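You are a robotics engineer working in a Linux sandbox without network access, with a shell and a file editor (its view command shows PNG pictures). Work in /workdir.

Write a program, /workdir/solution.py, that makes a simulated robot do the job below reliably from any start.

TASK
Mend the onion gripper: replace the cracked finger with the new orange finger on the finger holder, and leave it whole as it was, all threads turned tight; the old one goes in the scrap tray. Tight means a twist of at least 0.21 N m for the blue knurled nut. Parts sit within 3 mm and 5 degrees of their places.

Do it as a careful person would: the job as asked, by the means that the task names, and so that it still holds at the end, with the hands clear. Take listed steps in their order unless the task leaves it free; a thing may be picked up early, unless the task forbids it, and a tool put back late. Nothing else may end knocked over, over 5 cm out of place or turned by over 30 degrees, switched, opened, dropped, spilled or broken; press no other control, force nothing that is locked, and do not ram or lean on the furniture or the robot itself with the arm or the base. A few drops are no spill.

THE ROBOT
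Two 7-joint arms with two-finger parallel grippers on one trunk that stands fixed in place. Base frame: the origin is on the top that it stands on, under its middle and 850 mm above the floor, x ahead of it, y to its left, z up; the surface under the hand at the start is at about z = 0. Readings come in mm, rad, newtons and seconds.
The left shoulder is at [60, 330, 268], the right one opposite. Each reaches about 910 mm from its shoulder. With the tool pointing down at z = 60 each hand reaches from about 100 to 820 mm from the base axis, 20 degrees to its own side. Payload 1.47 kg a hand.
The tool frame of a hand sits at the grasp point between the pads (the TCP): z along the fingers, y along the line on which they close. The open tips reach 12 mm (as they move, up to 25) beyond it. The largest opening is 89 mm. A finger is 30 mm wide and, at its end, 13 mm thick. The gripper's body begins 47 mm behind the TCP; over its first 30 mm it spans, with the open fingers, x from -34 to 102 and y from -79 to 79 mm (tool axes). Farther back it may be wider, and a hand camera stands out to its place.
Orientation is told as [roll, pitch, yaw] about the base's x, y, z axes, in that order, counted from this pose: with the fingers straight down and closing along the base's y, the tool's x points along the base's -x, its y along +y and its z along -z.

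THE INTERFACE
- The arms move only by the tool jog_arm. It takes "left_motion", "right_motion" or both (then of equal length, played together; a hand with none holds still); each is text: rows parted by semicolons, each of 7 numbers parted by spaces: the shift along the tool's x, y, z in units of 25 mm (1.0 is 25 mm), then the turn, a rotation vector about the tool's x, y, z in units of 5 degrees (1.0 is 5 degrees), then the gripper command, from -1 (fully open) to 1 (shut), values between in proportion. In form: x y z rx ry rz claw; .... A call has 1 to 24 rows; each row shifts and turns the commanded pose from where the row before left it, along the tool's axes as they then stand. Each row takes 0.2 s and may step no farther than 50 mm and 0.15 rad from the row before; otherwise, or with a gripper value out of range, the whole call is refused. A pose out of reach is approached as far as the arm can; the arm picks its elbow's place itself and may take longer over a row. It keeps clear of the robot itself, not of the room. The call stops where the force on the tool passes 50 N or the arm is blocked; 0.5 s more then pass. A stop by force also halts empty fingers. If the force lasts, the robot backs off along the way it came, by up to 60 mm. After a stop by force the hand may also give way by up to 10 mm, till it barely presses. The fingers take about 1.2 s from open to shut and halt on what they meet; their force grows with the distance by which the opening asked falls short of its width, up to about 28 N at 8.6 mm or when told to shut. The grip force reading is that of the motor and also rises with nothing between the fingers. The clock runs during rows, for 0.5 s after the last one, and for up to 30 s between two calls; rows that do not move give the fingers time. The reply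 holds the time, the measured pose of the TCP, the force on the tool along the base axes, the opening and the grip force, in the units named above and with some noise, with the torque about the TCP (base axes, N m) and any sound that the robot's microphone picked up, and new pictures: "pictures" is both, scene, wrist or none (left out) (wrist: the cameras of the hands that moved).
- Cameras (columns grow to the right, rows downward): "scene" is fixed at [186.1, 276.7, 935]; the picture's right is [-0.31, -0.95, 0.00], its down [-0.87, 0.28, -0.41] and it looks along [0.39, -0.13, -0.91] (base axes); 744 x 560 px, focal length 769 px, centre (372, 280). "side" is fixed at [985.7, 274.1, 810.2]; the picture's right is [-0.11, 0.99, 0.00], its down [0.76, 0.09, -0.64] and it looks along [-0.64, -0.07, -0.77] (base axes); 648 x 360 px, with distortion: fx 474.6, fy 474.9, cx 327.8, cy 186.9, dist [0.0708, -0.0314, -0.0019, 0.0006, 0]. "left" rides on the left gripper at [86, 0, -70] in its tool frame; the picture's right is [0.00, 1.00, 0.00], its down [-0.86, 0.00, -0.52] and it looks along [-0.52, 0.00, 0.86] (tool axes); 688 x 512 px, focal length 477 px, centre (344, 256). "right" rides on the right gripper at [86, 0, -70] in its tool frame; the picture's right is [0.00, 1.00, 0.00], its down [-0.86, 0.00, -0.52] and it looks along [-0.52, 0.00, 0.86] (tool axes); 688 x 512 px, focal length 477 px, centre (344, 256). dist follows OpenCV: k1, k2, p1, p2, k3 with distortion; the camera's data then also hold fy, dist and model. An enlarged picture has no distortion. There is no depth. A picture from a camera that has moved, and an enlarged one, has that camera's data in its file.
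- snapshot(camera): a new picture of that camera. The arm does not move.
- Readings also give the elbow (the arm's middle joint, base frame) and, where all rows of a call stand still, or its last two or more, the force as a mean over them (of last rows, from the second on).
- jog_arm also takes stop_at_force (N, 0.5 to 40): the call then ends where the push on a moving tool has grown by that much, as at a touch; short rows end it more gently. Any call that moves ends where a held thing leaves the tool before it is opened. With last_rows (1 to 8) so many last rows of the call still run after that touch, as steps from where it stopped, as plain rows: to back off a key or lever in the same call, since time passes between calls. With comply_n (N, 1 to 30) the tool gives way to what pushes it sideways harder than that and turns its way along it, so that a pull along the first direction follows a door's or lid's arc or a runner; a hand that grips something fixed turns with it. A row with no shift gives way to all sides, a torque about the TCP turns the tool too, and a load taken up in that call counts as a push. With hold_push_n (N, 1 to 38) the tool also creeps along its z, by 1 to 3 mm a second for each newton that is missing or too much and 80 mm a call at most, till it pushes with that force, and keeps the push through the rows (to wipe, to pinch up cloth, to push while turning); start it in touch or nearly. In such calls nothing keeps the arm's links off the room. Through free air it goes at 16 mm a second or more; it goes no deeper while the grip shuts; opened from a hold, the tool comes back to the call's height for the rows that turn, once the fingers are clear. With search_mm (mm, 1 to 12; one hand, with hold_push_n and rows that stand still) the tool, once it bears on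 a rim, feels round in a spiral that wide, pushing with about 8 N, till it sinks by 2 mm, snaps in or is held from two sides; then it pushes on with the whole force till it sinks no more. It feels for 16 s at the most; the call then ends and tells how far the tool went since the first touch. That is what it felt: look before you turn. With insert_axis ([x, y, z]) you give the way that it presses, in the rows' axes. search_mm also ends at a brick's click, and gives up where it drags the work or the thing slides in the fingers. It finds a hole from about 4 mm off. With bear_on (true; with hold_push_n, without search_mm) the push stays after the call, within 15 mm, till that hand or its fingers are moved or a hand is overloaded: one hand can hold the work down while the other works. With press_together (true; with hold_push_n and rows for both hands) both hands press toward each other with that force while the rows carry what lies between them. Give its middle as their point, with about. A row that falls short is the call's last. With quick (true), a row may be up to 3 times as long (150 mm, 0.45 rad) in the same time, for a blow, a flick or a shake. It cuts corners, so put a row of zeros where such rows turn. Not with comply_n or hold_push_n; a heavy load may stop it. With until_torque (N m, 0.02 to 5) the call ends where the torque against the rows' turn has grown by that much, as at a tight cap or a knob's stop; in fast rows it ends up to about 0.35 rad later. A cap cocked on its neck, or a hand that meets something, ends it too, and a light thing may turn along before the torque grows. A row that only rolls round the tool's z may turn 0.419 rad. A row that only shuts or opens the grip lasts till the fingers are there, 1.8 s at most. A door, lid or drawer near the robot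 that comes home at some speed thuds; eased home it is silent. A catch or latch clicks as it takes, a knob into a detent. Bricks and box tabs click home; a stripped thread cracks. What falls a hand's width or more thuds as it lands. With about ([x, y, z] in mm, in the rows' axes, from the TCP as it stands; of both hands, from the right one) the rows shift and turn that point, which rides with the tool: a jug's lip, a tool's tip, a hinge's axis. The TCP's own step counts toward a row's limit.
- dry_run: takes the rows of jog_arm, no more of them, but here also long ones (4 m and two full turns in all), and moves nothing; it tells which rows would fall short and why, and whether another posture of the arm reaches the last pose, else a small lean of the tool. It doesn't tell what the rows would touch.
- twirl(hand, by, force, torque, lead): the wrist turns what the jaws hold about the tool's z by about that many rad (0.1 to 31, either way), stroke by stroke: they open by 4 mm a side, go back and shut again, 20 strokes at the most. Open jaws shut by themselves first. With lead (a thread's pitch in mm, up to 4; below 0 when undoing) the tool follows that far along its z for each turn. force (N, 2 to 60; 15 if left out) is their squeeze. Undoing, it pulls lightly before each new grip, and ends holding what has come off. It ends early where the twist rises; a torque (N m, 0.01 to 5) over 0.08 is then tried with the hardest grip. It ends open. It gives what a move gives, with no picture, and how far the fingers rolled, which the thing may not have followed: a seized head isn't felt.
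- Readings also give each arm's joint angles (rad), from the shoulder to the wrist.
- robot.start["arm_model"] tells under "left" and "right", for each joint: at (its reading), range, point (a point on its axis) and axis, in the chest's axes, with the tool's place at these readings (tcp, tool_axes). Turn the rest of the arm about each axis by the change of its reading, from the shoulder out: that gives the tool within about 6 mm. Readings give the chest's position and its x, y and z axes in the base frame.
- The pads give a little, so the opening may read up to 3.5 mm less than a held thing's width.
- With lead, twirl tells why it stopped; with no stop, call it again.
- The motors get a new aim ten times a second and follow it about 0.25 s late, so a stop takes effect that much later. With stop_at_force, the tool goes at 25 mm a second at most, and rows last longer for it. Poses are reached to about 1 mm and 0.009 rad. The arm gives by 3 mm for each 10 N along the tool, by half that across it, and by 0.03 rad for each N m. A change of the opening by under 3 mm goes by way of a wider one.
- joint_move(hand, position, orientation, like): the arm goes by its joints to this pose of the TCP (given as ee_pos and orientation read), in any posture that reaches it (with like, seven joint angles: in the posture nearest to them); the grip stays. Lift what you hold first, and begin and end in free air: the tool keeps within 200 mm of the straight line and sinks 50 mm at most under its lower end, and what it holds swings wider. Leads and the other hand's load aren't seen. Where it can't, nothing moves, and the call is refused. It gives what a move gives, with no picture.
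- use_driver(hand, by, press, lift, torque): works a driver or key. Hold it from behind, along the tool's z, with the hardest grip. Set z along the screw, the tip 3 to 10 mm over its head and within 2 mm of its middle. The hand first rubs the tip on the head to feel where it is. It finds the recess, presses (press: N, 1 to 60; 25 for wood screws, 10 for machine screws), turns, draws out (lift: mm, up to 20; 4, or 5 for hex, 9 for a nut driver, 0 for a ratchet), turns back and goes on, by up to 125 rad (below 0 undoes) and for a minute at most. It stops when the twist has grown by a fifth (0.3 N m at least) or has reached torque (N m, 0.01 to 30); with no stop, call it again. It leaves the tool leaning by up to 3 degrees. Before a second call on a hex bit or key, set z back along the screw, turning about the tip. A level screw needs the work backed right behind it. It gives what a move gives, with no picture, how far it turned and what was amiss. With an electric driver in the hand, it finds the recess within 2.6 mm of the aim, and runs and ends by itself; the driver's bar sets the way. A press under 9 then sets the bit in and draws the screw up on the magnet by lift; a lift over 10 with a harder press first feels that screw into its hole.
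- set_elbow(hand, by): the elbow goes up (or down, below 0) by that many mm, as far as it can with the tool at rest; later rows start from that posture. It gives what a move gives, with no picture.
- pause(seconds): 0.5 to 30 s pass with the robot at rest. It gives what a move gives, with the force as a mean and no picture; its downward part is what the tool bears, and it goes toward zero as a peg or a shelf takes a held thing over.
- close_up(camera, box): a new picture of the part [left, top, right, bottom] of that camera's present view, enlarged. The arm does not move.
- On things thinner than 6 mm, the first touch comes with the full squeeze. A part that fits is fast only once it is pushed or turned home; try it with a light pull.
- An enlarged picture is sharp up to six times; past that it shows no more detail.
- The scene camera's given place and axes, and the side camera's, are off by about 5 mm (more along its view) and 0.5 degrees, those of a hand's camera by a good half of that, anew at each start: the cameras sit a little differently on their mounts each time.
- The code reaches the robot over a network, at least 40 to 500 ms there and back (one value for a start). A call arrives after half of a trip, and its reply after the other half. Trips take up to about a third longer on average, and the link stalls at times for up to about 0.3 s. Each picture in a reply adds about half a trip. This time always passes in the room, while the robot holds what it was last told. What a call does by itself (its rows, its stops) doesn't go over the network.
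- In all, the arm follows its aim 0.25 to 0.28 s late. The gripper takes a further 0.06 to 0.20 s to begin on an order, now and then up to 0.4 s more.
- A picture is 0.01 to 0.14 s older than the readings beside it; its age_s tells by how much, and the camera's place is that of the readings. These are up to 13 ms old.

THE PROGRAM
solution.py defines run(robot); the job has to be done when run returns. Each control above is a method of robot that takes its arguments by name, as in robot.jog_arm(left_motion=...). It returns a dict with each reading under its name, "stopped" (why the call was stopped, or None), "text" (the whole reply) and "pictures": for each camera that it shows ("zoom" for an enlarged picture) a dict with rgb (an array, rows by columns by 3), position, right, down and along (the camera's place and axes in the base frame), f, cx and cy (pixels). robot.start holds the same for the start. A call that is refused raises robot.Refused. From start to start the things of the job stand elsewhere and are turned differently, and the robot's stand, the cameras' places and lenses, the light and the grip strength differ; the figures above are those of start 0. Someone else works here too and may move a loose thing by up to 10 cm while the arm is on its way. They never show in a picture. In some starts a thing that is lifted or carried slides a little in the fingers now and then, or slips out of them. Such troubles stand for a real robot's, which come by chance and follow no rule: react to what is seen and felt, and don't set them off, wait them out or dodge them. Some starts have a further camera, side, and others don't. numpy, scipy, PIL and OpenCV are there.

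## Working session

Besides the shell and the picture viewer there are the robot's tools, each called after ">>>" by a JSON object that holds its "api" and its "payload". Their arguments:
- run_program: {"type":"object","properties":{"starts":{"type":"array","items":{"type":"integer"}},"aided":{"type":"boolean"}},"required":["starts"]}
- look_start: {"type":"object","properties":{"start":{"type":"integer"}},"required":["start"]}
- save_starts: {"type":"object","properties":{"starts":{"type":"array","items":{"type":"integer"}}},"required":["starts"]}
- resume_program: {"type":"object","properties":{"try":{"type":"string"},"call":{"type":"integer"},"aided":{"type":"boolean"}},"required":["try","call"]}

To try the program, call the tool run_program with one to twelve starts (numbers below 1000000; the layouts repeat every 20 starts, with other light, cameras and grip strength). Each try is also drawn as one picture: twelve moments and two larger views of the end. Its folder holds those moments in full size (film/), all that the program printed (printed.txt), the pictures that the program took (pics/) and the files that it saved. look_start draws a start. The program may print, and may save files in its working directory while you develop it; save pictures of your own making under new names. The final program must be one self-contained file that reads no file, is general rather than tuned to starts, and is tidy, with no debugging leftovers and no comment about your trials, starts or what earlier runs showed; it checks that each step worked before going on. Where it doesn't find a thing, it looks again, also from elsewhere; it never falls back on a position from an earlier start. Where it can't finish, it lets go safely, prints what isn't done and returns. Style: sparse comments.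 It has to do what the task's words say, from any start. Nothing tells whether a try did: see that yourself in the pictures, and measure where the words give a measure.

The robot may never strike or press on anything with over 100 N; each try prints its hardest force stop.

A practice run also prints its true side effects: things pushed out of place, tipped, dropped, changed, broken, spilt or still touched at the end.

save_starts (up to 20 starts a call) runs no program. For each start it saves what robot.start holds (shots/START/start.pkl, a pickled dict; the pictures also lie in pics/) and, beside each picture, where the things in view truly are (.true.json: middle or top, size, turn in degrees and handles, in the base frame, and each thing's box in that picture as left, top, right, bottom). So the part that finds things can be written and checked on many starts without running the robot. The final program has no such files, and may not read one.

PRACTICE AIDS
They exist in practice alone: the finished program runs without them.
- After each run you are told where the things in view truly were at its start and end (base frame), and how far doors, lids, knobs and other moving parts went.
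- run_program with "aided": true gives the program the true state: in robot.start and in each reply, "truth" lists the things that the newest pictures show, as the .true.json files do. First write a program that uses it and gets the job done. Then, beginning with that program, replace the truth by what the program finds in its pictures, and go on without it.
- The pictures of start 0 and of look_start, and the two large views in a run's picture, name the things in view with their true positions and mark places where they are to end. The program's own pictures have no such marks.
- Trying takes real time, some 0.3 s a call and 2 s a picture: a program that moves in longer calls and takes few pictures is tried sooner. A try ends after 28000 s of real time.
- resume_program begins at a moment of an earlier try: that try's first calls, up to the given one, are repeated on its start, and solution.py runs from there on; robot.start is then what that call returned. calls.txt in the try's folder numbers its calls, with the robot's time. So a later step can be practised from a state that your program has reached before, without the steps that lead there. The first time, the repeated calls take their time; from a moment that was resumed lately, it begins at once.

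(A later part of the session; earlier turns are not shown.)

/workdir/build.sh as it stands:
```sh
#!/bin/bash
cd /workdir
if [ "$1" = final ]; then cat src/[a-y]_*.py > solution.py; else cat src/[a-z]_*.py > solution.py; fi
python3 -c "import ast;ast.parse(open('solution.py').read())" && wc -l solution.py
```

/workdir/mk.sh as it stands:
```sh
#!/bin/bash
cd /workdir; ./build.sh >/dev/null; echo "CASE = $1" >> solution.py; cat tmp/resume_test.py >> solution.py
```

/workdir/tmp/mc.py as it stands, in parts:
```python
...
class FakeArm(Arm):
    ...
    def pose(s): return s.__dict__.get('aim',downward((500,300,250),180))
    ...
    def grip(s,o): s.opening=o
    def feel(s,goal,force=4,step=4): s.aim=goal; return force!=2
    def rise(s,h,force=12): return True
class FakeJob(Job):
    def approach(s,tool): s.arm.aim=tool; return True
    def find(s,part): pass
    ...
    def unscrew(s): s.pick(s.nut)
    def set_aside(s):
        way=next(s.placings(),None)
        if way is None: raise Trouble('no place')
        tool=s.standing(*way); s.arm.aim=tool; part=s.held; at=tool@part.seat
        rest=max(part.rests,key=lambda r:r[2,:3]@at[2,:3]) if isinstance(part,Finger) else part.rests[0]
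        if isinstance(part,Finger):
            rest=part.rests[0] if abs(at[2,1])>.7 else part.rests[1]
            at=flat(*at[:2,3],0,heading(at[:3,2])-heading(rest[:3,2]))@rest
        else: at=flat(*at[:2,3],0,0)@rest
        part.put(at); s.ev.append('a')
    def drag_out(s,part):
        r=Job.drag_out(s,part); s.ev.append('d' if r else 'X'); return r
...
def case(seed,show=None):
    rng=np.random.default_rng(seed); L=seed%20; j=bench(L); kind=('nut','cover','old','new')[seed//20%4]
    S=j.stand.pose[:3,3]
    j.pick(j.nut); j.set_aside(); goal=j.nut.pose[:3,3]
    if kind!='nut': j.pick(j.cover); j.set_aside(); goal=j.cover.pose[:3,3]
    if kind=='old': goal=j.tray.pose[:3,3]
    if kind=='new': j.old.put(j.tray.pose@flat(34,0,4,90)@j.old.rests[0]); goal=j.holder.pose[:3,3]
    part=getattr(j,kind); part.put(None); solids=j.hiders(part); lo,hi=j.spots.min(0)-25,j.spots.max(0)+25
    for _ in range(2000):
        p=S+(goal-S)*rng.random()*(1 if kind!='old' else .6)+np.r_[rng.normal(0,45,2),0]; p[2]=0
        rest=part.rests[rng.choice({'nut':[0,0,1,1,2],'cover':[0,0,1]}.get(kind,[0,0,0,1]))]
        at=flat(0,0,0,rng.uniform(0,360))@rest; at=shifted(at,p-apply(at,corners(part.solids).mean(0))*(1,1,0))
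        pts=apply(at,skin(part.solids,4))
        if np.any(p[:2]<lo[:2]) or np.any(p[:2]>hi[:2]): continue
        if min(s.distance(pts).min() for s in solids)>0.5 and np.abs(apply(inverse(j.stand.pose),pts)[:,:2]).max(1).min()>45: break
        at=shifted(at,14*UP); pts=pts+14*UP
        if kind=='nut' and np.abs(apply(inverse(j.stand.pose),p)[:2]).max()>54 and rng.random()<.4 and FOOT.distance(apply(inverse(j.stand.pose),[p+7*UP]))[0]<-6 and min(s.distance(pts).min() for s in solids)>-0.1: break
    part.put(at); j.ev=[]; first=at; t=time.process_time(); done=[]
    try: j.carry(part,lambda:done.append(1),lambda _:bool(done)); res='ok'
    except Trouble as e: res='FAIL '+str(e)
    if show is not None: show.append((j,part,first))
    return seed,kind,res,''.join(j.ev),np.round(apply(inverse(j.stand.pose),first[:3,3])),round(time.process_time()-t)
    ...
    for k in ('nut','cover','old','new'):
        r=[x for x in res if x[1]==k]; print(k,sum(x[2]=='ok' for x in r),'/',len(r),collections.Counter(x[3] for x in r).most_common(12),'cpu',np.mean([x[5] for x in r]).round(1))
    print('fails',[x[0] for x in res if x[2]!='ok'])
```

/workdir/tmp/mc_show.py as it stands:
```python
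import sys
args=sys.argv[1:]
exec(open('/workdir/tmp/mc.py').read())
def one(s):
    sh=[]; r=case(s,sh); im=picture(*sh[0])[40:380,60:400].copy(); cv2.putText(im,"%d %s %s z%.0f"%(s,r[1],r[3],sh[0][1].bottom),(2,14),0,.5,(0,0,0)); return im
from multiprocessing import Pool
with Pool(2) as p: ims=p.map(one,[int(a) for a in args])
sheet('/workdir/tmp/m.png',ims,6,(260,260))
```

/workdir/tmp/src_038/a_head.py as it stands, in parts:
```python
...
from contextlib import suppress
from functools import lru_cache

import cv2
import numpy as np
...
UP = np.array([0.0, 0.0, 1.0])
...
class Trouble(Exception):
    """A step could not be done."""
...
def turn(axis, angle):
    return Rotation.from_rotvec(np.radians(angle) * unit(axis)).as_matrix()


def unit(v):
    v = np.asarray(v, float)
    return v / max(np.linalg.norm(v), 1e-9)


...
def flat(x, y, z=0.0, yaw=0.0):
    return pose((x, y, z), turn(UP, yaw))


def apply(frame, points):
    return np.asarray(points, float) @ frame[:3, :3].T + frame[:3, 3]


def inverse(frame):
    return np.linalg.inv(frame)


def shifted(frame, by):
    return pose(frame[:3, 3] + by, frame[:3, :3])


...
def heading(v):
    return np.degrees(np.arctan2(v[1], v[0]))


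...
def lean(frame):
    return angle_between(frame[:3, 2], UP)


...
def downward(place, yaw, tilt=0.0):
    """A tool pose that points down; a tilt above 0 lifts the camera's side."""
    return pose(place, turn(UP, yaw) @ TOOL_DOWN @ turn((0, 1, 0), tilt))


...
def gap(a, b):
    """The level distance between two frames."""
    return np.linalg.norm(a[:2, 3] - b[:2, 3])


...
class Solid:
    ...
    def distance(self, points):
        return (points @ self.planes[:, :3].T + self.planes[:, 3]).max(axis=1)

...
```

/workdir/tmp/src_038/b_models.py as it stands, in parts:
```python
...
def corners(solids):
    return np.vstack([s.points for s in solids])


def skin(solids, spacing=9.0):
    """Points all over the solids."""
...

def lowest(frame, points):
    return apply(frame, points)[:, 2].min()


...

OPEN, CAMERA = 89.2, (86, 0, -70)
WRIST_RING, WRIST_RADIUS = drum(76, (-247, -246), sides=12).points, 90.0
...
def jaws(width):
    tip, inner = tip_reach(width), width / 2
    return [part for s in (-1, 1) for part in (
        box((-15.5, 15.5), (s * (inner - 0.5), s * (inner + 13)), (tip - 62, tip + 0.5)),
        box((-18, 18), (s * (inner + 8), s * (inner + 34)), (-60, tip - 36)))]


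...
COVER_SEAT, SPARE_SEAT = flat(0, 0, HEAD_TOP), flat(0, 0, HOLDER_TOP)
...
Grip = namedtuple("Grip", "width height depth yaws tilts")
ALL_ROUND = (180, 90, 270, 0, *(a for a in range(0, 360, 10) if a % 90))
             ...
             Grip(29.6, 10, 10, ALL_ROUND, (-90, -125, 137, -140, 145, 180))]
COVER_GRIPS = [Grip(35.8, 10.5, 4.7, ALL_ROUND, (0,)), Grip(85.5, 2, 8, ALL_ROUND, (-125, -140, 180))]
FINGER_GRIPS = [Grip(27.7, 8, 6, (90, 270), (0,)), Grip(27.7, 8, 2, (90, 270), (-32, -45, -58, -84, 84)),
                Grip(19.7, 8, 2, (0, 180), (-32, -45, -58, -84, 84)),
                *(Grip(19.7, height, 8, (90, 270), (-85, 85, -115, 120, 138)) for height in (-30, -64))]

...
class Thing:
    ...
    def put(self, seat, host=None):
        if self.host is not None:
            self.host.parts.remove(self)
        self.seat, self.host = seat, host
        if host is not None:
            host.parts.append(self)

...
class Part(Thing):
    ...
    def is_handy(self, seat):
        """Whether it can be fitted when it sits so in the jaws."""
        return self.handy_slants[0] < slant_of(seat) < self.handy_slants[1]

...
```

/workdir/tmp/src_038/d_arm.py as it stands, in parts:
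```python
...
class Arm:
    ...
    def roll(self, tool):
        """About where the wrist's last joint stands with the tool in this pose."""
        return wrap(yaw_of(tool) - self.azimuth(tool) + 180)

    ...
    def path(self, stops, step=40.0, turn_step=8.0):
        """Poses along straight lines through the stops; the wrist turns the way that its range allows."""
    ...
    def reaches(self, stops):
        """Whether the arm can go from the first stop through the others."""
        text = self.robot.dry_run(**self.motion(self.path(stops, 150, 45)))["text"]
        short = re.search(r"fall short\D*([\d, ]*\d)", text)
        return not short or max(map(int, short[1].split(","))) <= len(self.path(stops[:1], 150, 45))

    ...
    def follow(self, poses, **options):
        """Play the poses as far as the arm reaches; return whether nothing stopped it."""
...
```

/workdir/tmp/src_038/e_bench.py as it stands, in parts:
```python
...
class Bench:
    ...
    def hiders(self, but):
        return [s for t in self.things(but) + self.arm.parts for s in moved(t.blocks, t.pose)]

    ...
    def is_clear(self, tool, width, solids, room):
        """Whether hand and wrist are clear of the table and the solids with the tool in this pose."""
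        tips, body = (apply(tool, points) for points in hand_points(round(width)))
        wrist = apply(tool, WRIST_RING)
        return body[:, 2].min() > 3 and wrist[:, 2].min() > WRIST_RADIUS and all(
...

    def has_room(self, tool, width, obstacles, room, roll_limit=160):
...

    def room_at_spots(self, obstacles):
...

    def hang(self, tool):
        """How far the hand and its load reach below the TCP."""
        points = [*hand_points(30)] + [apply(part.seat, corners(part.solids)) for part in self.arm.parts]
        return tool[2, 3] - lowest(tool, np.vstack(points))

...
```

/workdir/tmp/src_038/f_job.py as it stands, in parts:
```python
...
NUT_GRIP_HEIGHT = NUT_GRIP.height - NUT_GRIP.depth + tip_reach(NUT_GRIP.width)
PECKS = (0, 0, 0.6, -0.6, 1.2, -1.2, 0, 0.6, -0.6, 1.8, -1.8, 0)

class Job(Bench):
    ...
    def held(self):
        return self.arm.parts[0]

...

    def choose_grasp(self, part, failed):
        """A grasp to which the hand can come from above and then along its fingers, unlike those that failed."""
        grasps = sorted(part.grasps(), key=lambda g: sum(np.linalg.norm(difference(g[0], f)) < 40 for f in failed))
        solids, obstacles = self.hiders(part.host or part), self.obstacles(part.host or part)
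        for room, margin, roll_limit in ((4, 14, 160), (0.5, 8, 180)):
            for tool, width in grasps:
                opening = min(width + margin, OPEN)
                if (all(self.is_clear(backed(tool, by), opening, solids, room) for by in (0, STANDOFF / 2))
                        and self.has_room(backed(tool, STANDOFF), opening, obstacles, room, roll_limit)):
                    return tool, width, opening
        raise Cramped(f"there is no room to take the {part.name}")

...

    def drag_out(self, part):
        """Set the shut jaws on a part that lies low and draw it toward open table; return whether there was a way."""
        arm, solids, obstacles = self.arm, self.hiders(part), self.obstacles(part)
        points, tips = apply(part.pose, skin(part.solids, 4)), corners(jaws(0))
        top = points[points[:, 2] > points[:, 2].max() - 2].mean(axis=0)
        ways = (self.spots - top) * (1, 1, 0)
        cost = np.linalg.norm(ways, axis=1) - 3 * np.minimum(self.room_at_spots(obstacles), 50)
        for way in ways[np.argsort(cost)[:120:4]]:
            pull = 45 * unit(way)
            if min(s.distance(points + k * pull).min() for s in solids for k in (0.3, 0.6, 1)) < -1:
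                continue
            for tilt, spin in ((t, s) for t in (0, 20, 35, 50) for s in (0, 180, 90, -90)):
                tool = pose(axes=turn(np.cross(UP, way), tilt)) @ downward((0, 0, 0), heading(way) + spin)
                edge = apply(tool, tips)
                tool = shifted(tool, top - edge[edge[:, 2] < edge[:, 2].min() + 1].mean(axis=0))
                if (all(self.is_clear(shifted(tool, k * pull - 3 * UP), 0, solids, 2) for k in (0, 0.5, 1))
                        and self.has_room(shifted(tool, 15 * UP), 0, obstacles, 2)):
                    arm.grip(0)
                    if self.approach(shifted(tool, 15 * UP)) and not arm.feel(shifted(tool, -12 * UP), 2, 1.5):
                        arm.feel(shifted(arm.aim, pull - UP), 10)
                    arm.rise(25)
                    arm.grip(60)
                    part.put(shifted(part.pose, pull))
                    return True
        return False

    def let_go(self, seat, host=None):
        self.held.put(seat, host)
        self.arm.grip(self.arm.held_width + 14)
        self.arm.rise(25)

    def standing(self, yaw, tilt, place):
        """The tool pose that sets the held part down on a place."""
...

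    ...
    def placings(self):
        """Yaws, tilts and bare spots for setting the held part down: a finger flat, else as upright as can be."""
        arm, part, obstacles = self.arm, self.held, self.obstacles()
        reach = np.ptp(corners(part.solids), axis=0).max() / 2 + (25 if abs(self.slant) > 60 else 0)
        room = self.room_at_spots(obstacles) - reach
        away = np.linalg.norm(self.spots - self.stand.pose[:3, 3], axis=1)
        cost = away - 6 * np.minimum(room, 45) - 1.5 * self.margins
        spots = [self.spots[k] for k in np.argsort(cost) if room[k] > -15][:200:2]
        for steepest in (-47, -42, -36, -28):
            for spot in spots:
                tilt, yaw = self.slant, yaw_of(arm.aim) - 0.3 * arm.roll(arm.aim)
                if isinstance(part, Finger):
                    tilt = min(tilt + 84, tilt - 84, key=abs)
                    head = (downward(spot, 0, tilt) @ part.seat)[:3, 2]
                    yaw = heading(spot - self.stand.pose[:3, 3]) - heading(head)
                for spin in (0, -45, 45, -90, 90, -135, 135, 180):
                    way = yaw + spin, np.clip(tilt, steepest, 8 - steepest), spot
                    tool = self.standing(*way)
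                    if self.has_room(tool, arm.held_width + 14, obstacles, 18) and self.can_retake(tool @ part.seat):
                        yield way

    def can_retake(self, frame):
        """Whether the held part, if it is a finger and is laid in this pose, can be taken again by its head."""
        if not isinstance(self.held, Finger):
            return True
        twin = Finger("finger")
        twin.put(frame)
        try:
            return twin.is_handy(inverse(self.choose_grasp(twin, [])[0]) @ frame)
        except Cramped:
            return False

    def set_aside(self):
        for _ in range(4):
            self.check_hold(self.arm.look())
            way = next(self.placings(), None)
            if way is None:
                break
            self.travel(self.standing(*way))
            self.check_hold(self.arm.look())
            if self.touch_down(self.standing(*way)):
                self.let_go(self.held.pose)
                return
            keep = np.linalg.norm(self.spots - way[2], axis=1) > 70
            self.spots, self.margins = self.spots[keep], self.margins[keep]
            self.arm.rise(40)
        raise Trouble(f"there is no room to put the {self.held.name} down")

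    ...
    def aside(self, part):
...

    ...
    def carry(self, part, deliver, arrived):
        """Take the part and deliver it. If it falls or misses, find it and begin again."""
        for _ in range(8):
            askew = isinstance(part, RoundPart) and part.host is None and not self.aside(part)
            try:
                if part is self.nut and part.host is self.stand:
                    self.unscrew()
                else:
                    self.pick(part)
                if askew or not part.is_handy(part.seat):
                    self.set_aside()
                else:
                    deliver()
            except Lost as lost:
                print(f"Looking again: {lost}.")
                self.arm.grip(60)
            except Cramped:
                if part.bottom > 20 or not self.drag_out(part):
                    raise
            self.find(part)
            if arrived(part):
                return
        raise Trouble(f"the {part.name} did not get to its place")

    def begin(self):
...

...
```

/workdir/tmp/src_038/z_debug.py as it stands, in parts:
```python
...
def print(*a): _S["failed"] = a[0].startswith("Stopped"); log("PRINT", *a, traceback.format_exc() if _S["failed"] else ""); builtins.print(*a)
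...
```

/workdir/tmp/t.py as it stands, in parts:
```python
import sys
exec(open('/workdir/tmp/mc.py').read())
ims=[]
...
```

```bash
cd /workdir; python3 - <<'E'
import re
def sub(path, old, new):
    s=open(path).read(); assert s.count(old)==1,(path,old[:60],s.count(old)); open(path,'w').write(s.replace(old,new))

sub('src/d_arm.py','''        """Whether the arm can go from the first stop through the others."""
''','''        """Whether the arm can go from the first stop through the others."""
        if any(np.linalg.norm(apply(t, WRIST_RING) - self.shoulder, axis=1).min() > ARM_LENGTH for t in stops[1:]):
            return False
''')
sub('src/b_models.py','OPEN, CAMERA = 89.2, (86, 0, -70)','OPEN, CAMERA, ARM_LENGTH = 89.2, (86, 0, -70), 655.0')

s=open('src/f_job.py').read()
a=s.index('    def drag_out(self, part):'); b=s.index('    def let_go(')
s=s[:a]+'''    def pulls(self, part):
        """Places at which to press on a lying part, and level shifts that take it to open table."""
        points, solids = apply(part.pose, skin(part.solids, 4)), self.hiders(part)
        ways = (self.spots - part.top) * (1, 1, 0)
        lengths = np.linalg.norm(ways, axis=1)
        for k in [k for k in np.argsort(lengths + self.drawbacks(self.obstacles(part), 80)) if lengths[k] > 20][:300:5]:
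            pull = min(lengths[k], 90) * unit(ways[k])
            if min(s.distance(points + share * pull).min() for s in solids for share in np.linspace(0.2, 1, 5)) > -1:
                ahead = points @ unit(pull)
                for patch in (points, points[ahead > ahead.max() - 25]):
                    yield patch[patch[:, 2] > patch[:, 2].max() - 2].mean(axis=0), pull

    def drag_out(self, part):
        """Set the shut jaws on a lying part and draw it toward open table; return whether there was a way."""
        arm, solids, obstacles = self.arm, self.hiders(part), self.obstacles(part)
        for top, pull in self.pulls(part):
            for tilt, spin in product((0, 20, 35, 50), (0, 180, 90, -90)):
                tool = pose(axes=turn(np.cross(UP, pull), tilt)) @ downward((0, 0, 0), heading(pull) + spin)
                tips = apply(tool, corners(jaws(0)))
                tool = shifted(tool, top - tips[tips[:, 2] < tips[:, 2].min() + 1].mean(axis=0))
                if (all(self.is_clear(shifted(tool, k * pull - 3 * UP), 0, solids, 2) for k in (0, 0.25, 0.5, 0.75, 1))
                        and self.has_room(shifted(tool, 15 * UP), 0, obstacles, 2)):
                    arm.grip(0)
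                    if self.approach(shifted(tool, 15 * UP)) and not arm.feel(shifted(tool, -12 * UP), 2, 1.5):
                        arm.follow(arm.path([arm.aim, arm.aim, shifted(arm.aim, pull)], 4.5), hold_push_n=3)
                    arm.rise(25)
                    arm.grip(60)
                    part.put(shifted(part.pose, pull))
                    return True
        return False

    def make_room(self, part):
        """Drag a cramped part out, or else move what was put down beside it; return whether either could be done."""
        if part.bottom < 20 and self.drag_out(part):
            return True
        earlier = takewhile(lambda other: other is not part, (self.nut, self.cover))
        near = [other for other in earlier if other.host is None and gap(other.pose, pose(part.top)) < 130]
        for other in near:
            self.carry(other, self.set_aside, self.aside)
        return bool(near)

'''+s[b:]
a=s.index('        reach = np.ptp(corners(part.solids)'); b=s.index('        for steepest in')
s=s[:a]+'''        topples = isinstance(part, RoundPart) and abs(self.slant) > 60
        size = np.ptp(corners(part.solids), axis=0).max() / 2 + 25 * topples
        cost = self.distances(self.stand.pose[:3, 3]) + self.drawbacks(obstacles, size + 45)
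        for fallen in (f for f in (self.new, *self.fingers) if f.host is None):
            cost += 8 * np.maximum(170 - self.distances(fallen.top), 0)
        roomy = self.room_at_spots(obstacles) > size - 15
        spots = [self.spots[k] for k in np.argsort(cost) if roomy[k]][:400:3]
'''+s[b:]
s=s.replace("keep = np.linalg.norm(self.spots - way[2], axis=1) > 70","keep = self.distances(way[2]) > 70")
s=s.replace("if part.bottom > 20 or not self.drag_out(part):","if not self.make_room(part):")
open('src/f_job.py','w').write(s)

sub('src/e_bench.py','''    def hang(self, tool):''','''    def distances(self, place):
        return np.linalg.norm((self.spots - place)[:, :2], axis=1)

    def drawbacks(self, obstacles, room):
        """How ill each bare spot suits: for less room than this, for a near edge and for a long reach."""
        lack = np.maximum(room - self.room_at_spots(obstacles), 0)
        return 6 * lack - 1.5 * self.margins + 4 * np.maximum(self.distances(self.arm.shoulder) - 590, 0)

    def hang(self, tool):''')
sub('src/a_head.py','from functools import lru_cache\n','from functools import lru_cache\nfrom itertools import product, takewhile\n')
sub('src/b_models.py','''COVER_GRIPS = [Grip(35.8, 10.5, 4.7, ALL_ROUND, (0,)), Grip(85.5, 2, 8, ALL_ROUND, (-125, -140, 180))]''',
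'''COVER_GRIPS = [Grip(35.8, 10.5, 4.7, ALL_ROUND, (0,)), Grip(35.8, 10.5, 0.5, ALL_ROUND, (-20, 20)),
               Grip(85.5, 2, 8, ALL_ROUND, (-125, -140, 180))]''')

# Monte-Carlo: add shoves of the parked nut and cover
s=open('tmp/mc.py').read()
s=s.replace("    def rise(s,h,force=12): return True","    def rise(s,h,force=12): return True\n    def follow(s,poses,**o): s.aim=poses[-1]; return True")
s=s.replace("kind=('nut','cover','old','new')[seed//20%4]","kind=('nut','cover','old','new')[seed//20%4] if seed<10000 else ('nut','cover')[seed//20%2]")
s=s.replace("        at=flat(0,0,0,rng.uniform(0,360))@rest;","        if seed>=10000: p=goal*(1,1,0)+rng.uniform(40,100)*unit(np.r_[rng.normal(0,1,2),0]); rest=part.rests[0]\n        at=flat(0,0,0,rng.uniform(0,360))@rest;")
s=s.replace("        if kind=='nut' and np.abs","        if seed<10000 and kind=='nut' and np.abs")
s=s.replace("r=[x for x in res if x[1]==k]; print","r=[x for x in res if x[1]==k]\n        if r: print")
s=s.replace("    def drag_out(s,part):","    def aside(s,part): return part.host is None and lean(part.pose)<8 and part.bottom<1\n    def drag_out(s,part):")
open('tmp/mc.py','w').write(s)
E
export OMP_NUM_THREADS=1 OPENBLAS_NUM_THREADS=1; time python3 tmp/mc.py 10000 10240
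```

```text
nut 120 / 120 [('p', 84), ('pap', 34), ('dp', 2)] cpu 0.1
cover 120 / 120 [('p', 119), ('dp', 1)] cpu 0.0
fails []
real	0m53.135s
user	1m40.520s
sys	0m2.109s
```

```bash
cd /workdir; export OMP_NUM_THREADS=1 OPENBLAS_NUM_THREADS=1; time python3 tmp/mc.py 0 400
```

```text
nut 93 / 100 [('pap', 62), ('p', 19), ('dpap', 7), ('X', 5), ('ddpap', 3), ('dddddddd', 2), ('dp', 1), ('dddddpap', 1)] cpu 1.6
cover 100 / 100 [('p', 73), ('pap', 26), ('dpap', 1)] cpu 0.3
old 86 / 100 [('pap', 46), ('p', 12), ('dpap', 11), ('ddpap', 5), ('X', 5), ('dddddddd', 4), ('dp', 3), ('ddp', 2), ('Xpadp', 2), ('dXpaX', 1), ('dpapap', 1), ('dXpadpapapapapa', 1)] cpu 1.7
new 91 / 100 [('pap', 47), ('p', 18), ('dpap', 16), ('X', 7), ('ddpap', 3), ('dp', 2), ('dXpapadpap', 2), ('ddX', 1), ('Xpapadpap', 1), ('dpapap', 1), ('ddp', 1), ('XpaX', 1)] cpu 1.4
fails [12, 40, 50, 52, 64, 73, 132, 137, 151, 165, 172, 204, 209, 218, 231, 237, 247, 280, 281, 286, 300, 315, 325, 335, 337, 366, 368, 371, 380, 397]
real	5m21.466s
user	10m2.106s
sys	0m24.432s
```

```bash
cd /workdir; export OMP_NUM_THREADS=1 OPENBLAS_NUM_THREADS=1; python3 tmp/mc_show.py 40 50 52 64 73 132 137 151 165 172 204 209 218 231 237 281 286 300 315 325 337 368 371 397
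```

```text
(no output)
```

View /workdir/tmp/m.png

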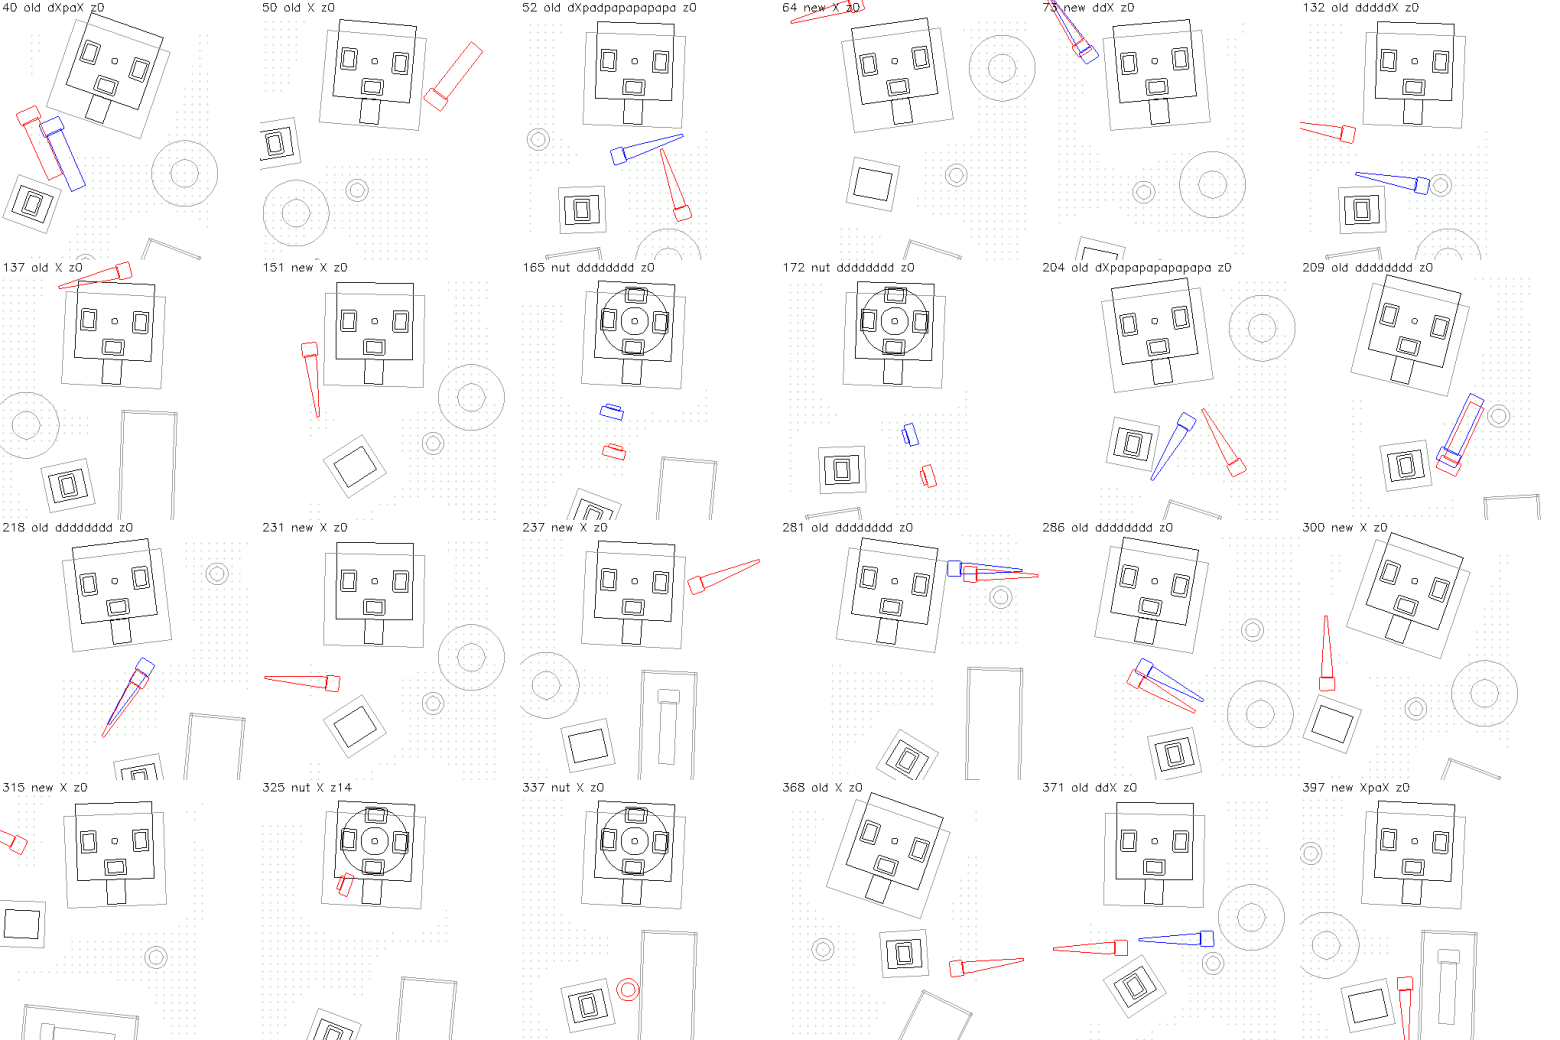

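```bash
cd /workdir; python3 - <<'E'
def sub(path, old, new):
    s=open(path).read(); assert s.count(old)==1,(path,old[:60],s.count(old)); open(path,'w').write(s.replace(old,new))
sub('src/b_models.py','''                *(Grip(19.7, height, 8, (90, 270), (-85, 85, -115, 120, 138)) for height in (-30, -64))]''',
'''                *(Grip(width, height, 8, yaws, (-85, 85, -115, 120, 138)) for width, height, yaws in (
                    (19.7, -30, (90, 270)), (19.7, -64, (90, 270)), (12.8, -30, (0, 180)), (7.8, -64, (0, 180))))]''')
s=open('src/f_job.py').read()
a=s.index('    def pulls(self, part):'); b=s.index('    def make_room(')
s=s[:a]+'''    def grasp_at(self, part, frame):
        """How the part would sit in the jaws if it were taken from this pose; None if it couldn't be taken."""
        seat, host = part.seat, part.host
        part.put(frame)
        try:
            return inverse(self.choose_grasp(part, [], ROOMY)[0]) @ frame
        except Cramped:
            return None
        finally:
            part.put(seat, host)

    def pulls(self, part):
        """Free shifts of a lying part toward bare spots, first those after which it can be taken."""
        points, solids = apply(part.pose, skin(part.solids, 4)), self.hiders(part)
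        middle, doubtful = points.mean(axis=0), []
        lengths = self.distances(middle)
        for k in np.argsort(2 * lengths + self.drawbacks(self.obstacles(part), 60))[:400:5]:
            pull = np.clip(lengths[k], 35, 110) * unit((self.spots[k] - middle) * (1, 1, 0))
            if min(s.distance(points + share * pull).min() for s in solids for share in np.linspace(0.2, 1, 5)) > -1:
                if self.grasp_at(part, shifted(part.pose, pull)) is None:
                    doubtful.append(pull)
                else:
                    yield pull
        yield from doubtful

    def pressing(self, part, pull):
        """A pose in which the shut jaws bear on the part's top or front end and can make this pull, or None."""
        points, solids, obstacles = apply(part.pose, skin(part.solids, 4)), self.hiders(part), self.obstacles(part)
        ahead = points @ unit(pull)
        patches = points[ahead > ahead.max() - 25], points
        for tilt, patch, spin in product((0, 20, 35, 50), patches, (0, 180, 90, -90)):
            tool = pose(axes=turn(np.cross(UP, pull), tilt)) @ downward((0, 0, 0), heading(pull) + spin)
            tool = shifted(tool, summit(patch) + summit(-apply(tool, corners(jaws(0)))))
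            if (all(self.is_clear(shifted(tool, k * pull - 3 * UP), 0, solids, 2) for k in np.linspace(0, 1, 5))
                    and self.has_room(shifted(tool, 15 * UP), 0, obstacles, 2)):
                return tool
        return None

    def drag_out(self, part):
        """Draw a lying part toward open table; return whether there was a way."""
        arm = self.arm
        for pull in self.pulls(part):
            tool = self.pressing(part, pull)
            if tool is not None:
                arm.grip(0)
                if self.approach(shifted(tool, 15 * UP)) and not arm.feel(shifted(tool, -12 * UP), 2, 1.5):
                    arm.follow(arm.path([arm.aim, arm.aim, shifted(arm.aim, pull)], 5.5), hold_push_n=3)
                arm.rise(25)
                arm.grip(60)
                part.put(shifted(part.pose, pull))
                return True
        return False

'''+s[b:]
a=s.index('    def can_retake('); b=s.index('    def set_aside(')
s=s[:a]+'''    def can_retake(self, frame):
        """Whether the held part, if it is a finger and is laid in this pose, can be taken again by its head."""
        if not isinstance(self.held, Finger):
            return True
        seat = self.grasp_at(self.held, frame)
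        return seat is not None and self.held.is_handy(seat)

'''+s[b:]
s=s.replace("def choose_grasp(self, part, failed):","def choose_grasp(self, part, failed, allowances=USUAL):")
s=s.replace("for room, margin, roll_limit in ((4, 14, 160), (0.5, 8, 180)):","for room, margin, roll_limit in allowances:")
s=s.replace("PECKS = (","# Allowances for a grasp: room round the hand, spare opening and the wrist's largest roll.\nUSUAL, ROOMY = [(4, 14, 160), (0.5, 8, 180)], [(10, 14, 155)]\nPECKS = (")
open('src/f_job.py','w').write(s)
sub('src/a_head.py','''def lowest(frame, points):''','''def summit(points):
    return points[points[:, 2] > points[:, 2].max() - 1.5].mean(axis=0)


def lowest(frame, points):''')
E
export OMP_NUM_THREADS=1 OPENBLAS_NUM_THREADS=1; time python3 tmp/mc.py 0 400
```

```text
Traceback (most recent call last):
  File "<stdin>", line 75, in <module>
  File "<stdin>", line 2, in sub
AssertionError: ('src/a_head.py', 'def lowest(frame, points):', 0)
multiprocessing.pool.RemoteTraceback: 
"""
Traceback (most recent call last):
  File "solution", line 1371, in carry
  File "/workdir/tmp/mc.py", line 22, in pick
    tool,width,_=s.choose_grasp(part,[]); s.arm.aim=tool; part.put(inverse(tool)@part.pose,s.arm); s.arm.held_width=width; s.ev.append('p')
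                 ~~~~~~~~~~~~~~^^^^^^^^^
  File "solution", line 1043, in choose_grasp
Cramped: there is no room to take the nut

During handling of the above exception, another exception occurred:

Traceback (most recent call last):
  File "/workdir/tmp/mc.py", line 61, in case
    try: j.carry(part,lambda:done.append(1),lambda _:bool(done)); res='ok'
         ~~~~~~~^^^^^^^^^^^^^^^^^^^^^^^^^^^^^^^^^^^^^^^^^^^^^^^^
  File "solution", line 1380, in carry
  File "solution", line 1135, in make_room
  File "/workdir/tmp/mc.py", line 36, in drag_out
    r=Job.drag_out(s,part); s.ev.append('d' if r else 'X'); return r
  File "solution", line 1122, in drag_out
  File "solution", line 1112, in pressing
NameError: name 'summit' is not defined
"""

The above exception was the direct cause of the following exception:

Traceback (most recent call last):
  File "/workdir/tmp/mc.py", line 76, in <module>
    with Pool(2) as p: res=p.map(case,range(a,b),chunksize=4)
                           ~~~~~^^^^^^^^^^^^^^^^^^^^^^^^^^^^^
NameError: name 'summit' is not defined

real	2m50.324s
user	5m21.633s
sys	0m10.405s
```

```bash
cd /workdir; f=$(grep -l "^def lowest" src/*.py); echo $f; python3 - $f <<'E'
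import sys
p=sys.argv[1]; s=open(p).read()
s=s.replace('''def lowest(frame, points):''','''def summit(points):
    return points[points[:, 2] > points[:, 2].max() - 1.5].mean(axis=0)


def lowest(frame, points):''')
open(p,'w').write(s)
E
export OMP_NUM_THREADS=1 OPENBLAS_NUM_THREADS=1; time timeout 570 python3 tmp/mc.py 0 400 2>&1 | tail -20
```

```text
src/b_models.py
nut 94 / 100 [('pap', 62), ('p', 19), ('dpap', 11), ('X', 5), ('dp', 1), ('dddddddd', 1), ('ddpap', 1)] cpu 3.2
cover 100 / 100 [('p', 73), ('pap', 26), ('dpap', 1)] cpu 0.3
old 98 / 100 [('pap', 59), ('dpap', 17), ('p', 12), ('dp', 6), ('X', 2), ('Xpadpap', 1), ('Xpapadpap', 1), ('Xpadp', 1), ('dXdpadp', 1)] cpu 1.3
new 97 / 100 [('pap', 62), ('p', 16), ('dpap', 13), ('dp', 4), ('X', 1), ('Xpapapapap', 1), ('Xpapadpap', 1), ('dddddddd', 1), ('XpaX', 1)] cpu 1.4
fails [12, 137, 151, 247, 280, 323, 325, 335, 337, 385, 397]
real	6m26.214s
user	12m6.644s
sys	0m30.304s
```

```bash
cd /workdir; cat > tmp/resume_test.py <<'E'
def _release(j, rng, mode):
    arm, part, obstacles = j.arm, j.held, j.obstacles()
    for _ in range(6000):
        p = j.stand.pose[:3, 3] + np.r_[rng.uniform(-170, 170, 2), 0]
        if mode == "cover":
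            p = j.spots[rng.integers(len(j.spots))]
            if not 700 < np.linalg.norm((p - arm.shoulder)[:2]) < 745: continue
        d = min(s.distance(p[None] + UP)[0] for s in obstacles)
        near = np.argmin(np.linalg.norm(j.spots - p, axis=1))
        rim = j.margins[near] - 0.3 * np.linalg.norm(j.spots[near] - p)
        lo, hi, edge = {"nut": (-8, 22, 60), "cover": (50, 999, 40)}.get(mode, (15, 50, 75))
        if not lo < d < hi or rim < edge: continue
        for h in (18, 40, 60, 90) if mode in ("nut", "finger") else (2,):
            for yaw in rng.permutation(12) * 30:
                tilt = {"cover": 22}.get(mode, 0)
                if mode == "edge": tilt = np.clip(min(j.slant + 87, j.slant - 87, key=abs), -47, 55)
                tool = j.standing(yaw, tilt, p + h * UP)
                pts = apply(tool @ part.seat, skin(part.solids))
                if min(s.distance(pts).min() for s in obstacles) > 3 and j.has_room(tool, arm.held_width + 14, obstacles, 4):
                    j.approach(tool); part.put(part.fallen); arm.grip(arm.held_width + 14); arm.rise(25); arm.grip(60)
                    return
    raise Trouble("no release place")

def _run(robot):
    j = Job(robot); rng = np.random.default_rng(); j.begin()
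    mode = CASE[int(round(j.stand.pose[0, 3] / 10 + j.holder.pose[1, 3] / 10)) % len(CASE)]
    builtins.print("mode", mode)
    part = {"nut": j.nut, "cover": j.cover}.get(mode, j.new)
    j.new.homes = [(SPARE_SEAT, j.holder)]
    if mode == "cover": j.carry(j.nut, j.set_aside, j.aside)
    if mode == "edge": j.new.grips = [Grip(19.7, 8, 6, (0, 180), (0,))]
    drags = []; d0 = Job.drag_out
    def spy_drag(self, q): r = d0(self, q); drags.append(r); return r
    Job.drag_out = spy_drag
    for k in range(3):
        n0 = _S["n"]
        try:
            state = []
            def deliver():
                state.append(1); j.new.grips = FINGER_GRIPS; _release(j, rng, mode)
            j.carry(part, deliver, lambda q: bool(state))
            builtins.print(k, "calls", _S["n"] - n0, "drags", drags, "-> released", vs(part)[:100]); drags.clear()
            if k == 1:
                r = j.drag_out(part); aim = part.pose[:2, 3].copy(); j.find(part); builtins.print("  forced drag", r, "aim", aim, "->", vs(part)[:100]); drags.clear()
        except Trouble as e:
            builtins.print(k, "FAILED", e, "drags", drags, vs(part)[:100]); _S["failed"] = True
            return
E
./mk.sh '["nut","edge","cover","finger","edge"]'; python3 - <<'E'
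import pickle
L=pickle.load(open('/workdir/tmp/layouts.pkl','rb'))
C=["nut","edge","cover","finger","edge"]
for l in sorted(L):
    v=L[l]['P']['onion gripper'][0,3]/10+L[l]['P']['finger holder'][1,3]/10
    print(l,C[round(v)%5],round(v%1,1),end='; ')
E
```

```text
0 edge 0.8; 1 edge 0.9; 2 cover 0.2; 3 nut 0.3; 4 edge 0.0; 5 edge 0.4; 6 cover 0.8; 7 edge 0.0; 8 nut 0.6; 9 edge 0.4; 10 edge 0.8; 11 edge 0.4; 12 nut 0.8; 13 edge 0.9; 14 nut 0.9; 15 cover 0.6; 16 edge 0.3; 17 edge 0.7; 18 nut 0.9; 19 edge 0.9; 
```

```bash
cd /workdir; ./mk.sh '["nut","edge","cover","cover","finger"]'; python3 - <<'E'
import pickle
L=pickle.load(open('/workdir/tmp/layouts.pkl','rb'))
C=["nut","edge","cover","cover","finger"]
for l in sorted(L):
    v=L[l]['P']['onion gripper'][0,3]/10+L[l]['P']['finger holder'][1,3]/10
    print(l,C[round(v)%5],end='; ')
E
```

```text
0 finger; 1 finger; 2 cover; 3 nut; 4 edge; 5 edge; 6 cover; 7 finger; 8 nut; 9 finger; 10 edge; 11 finger; 12 nut; 13 edge; 14 nut; 15 cover; 16 edge; 17 finger; 18 nut; 19 finger; 
```

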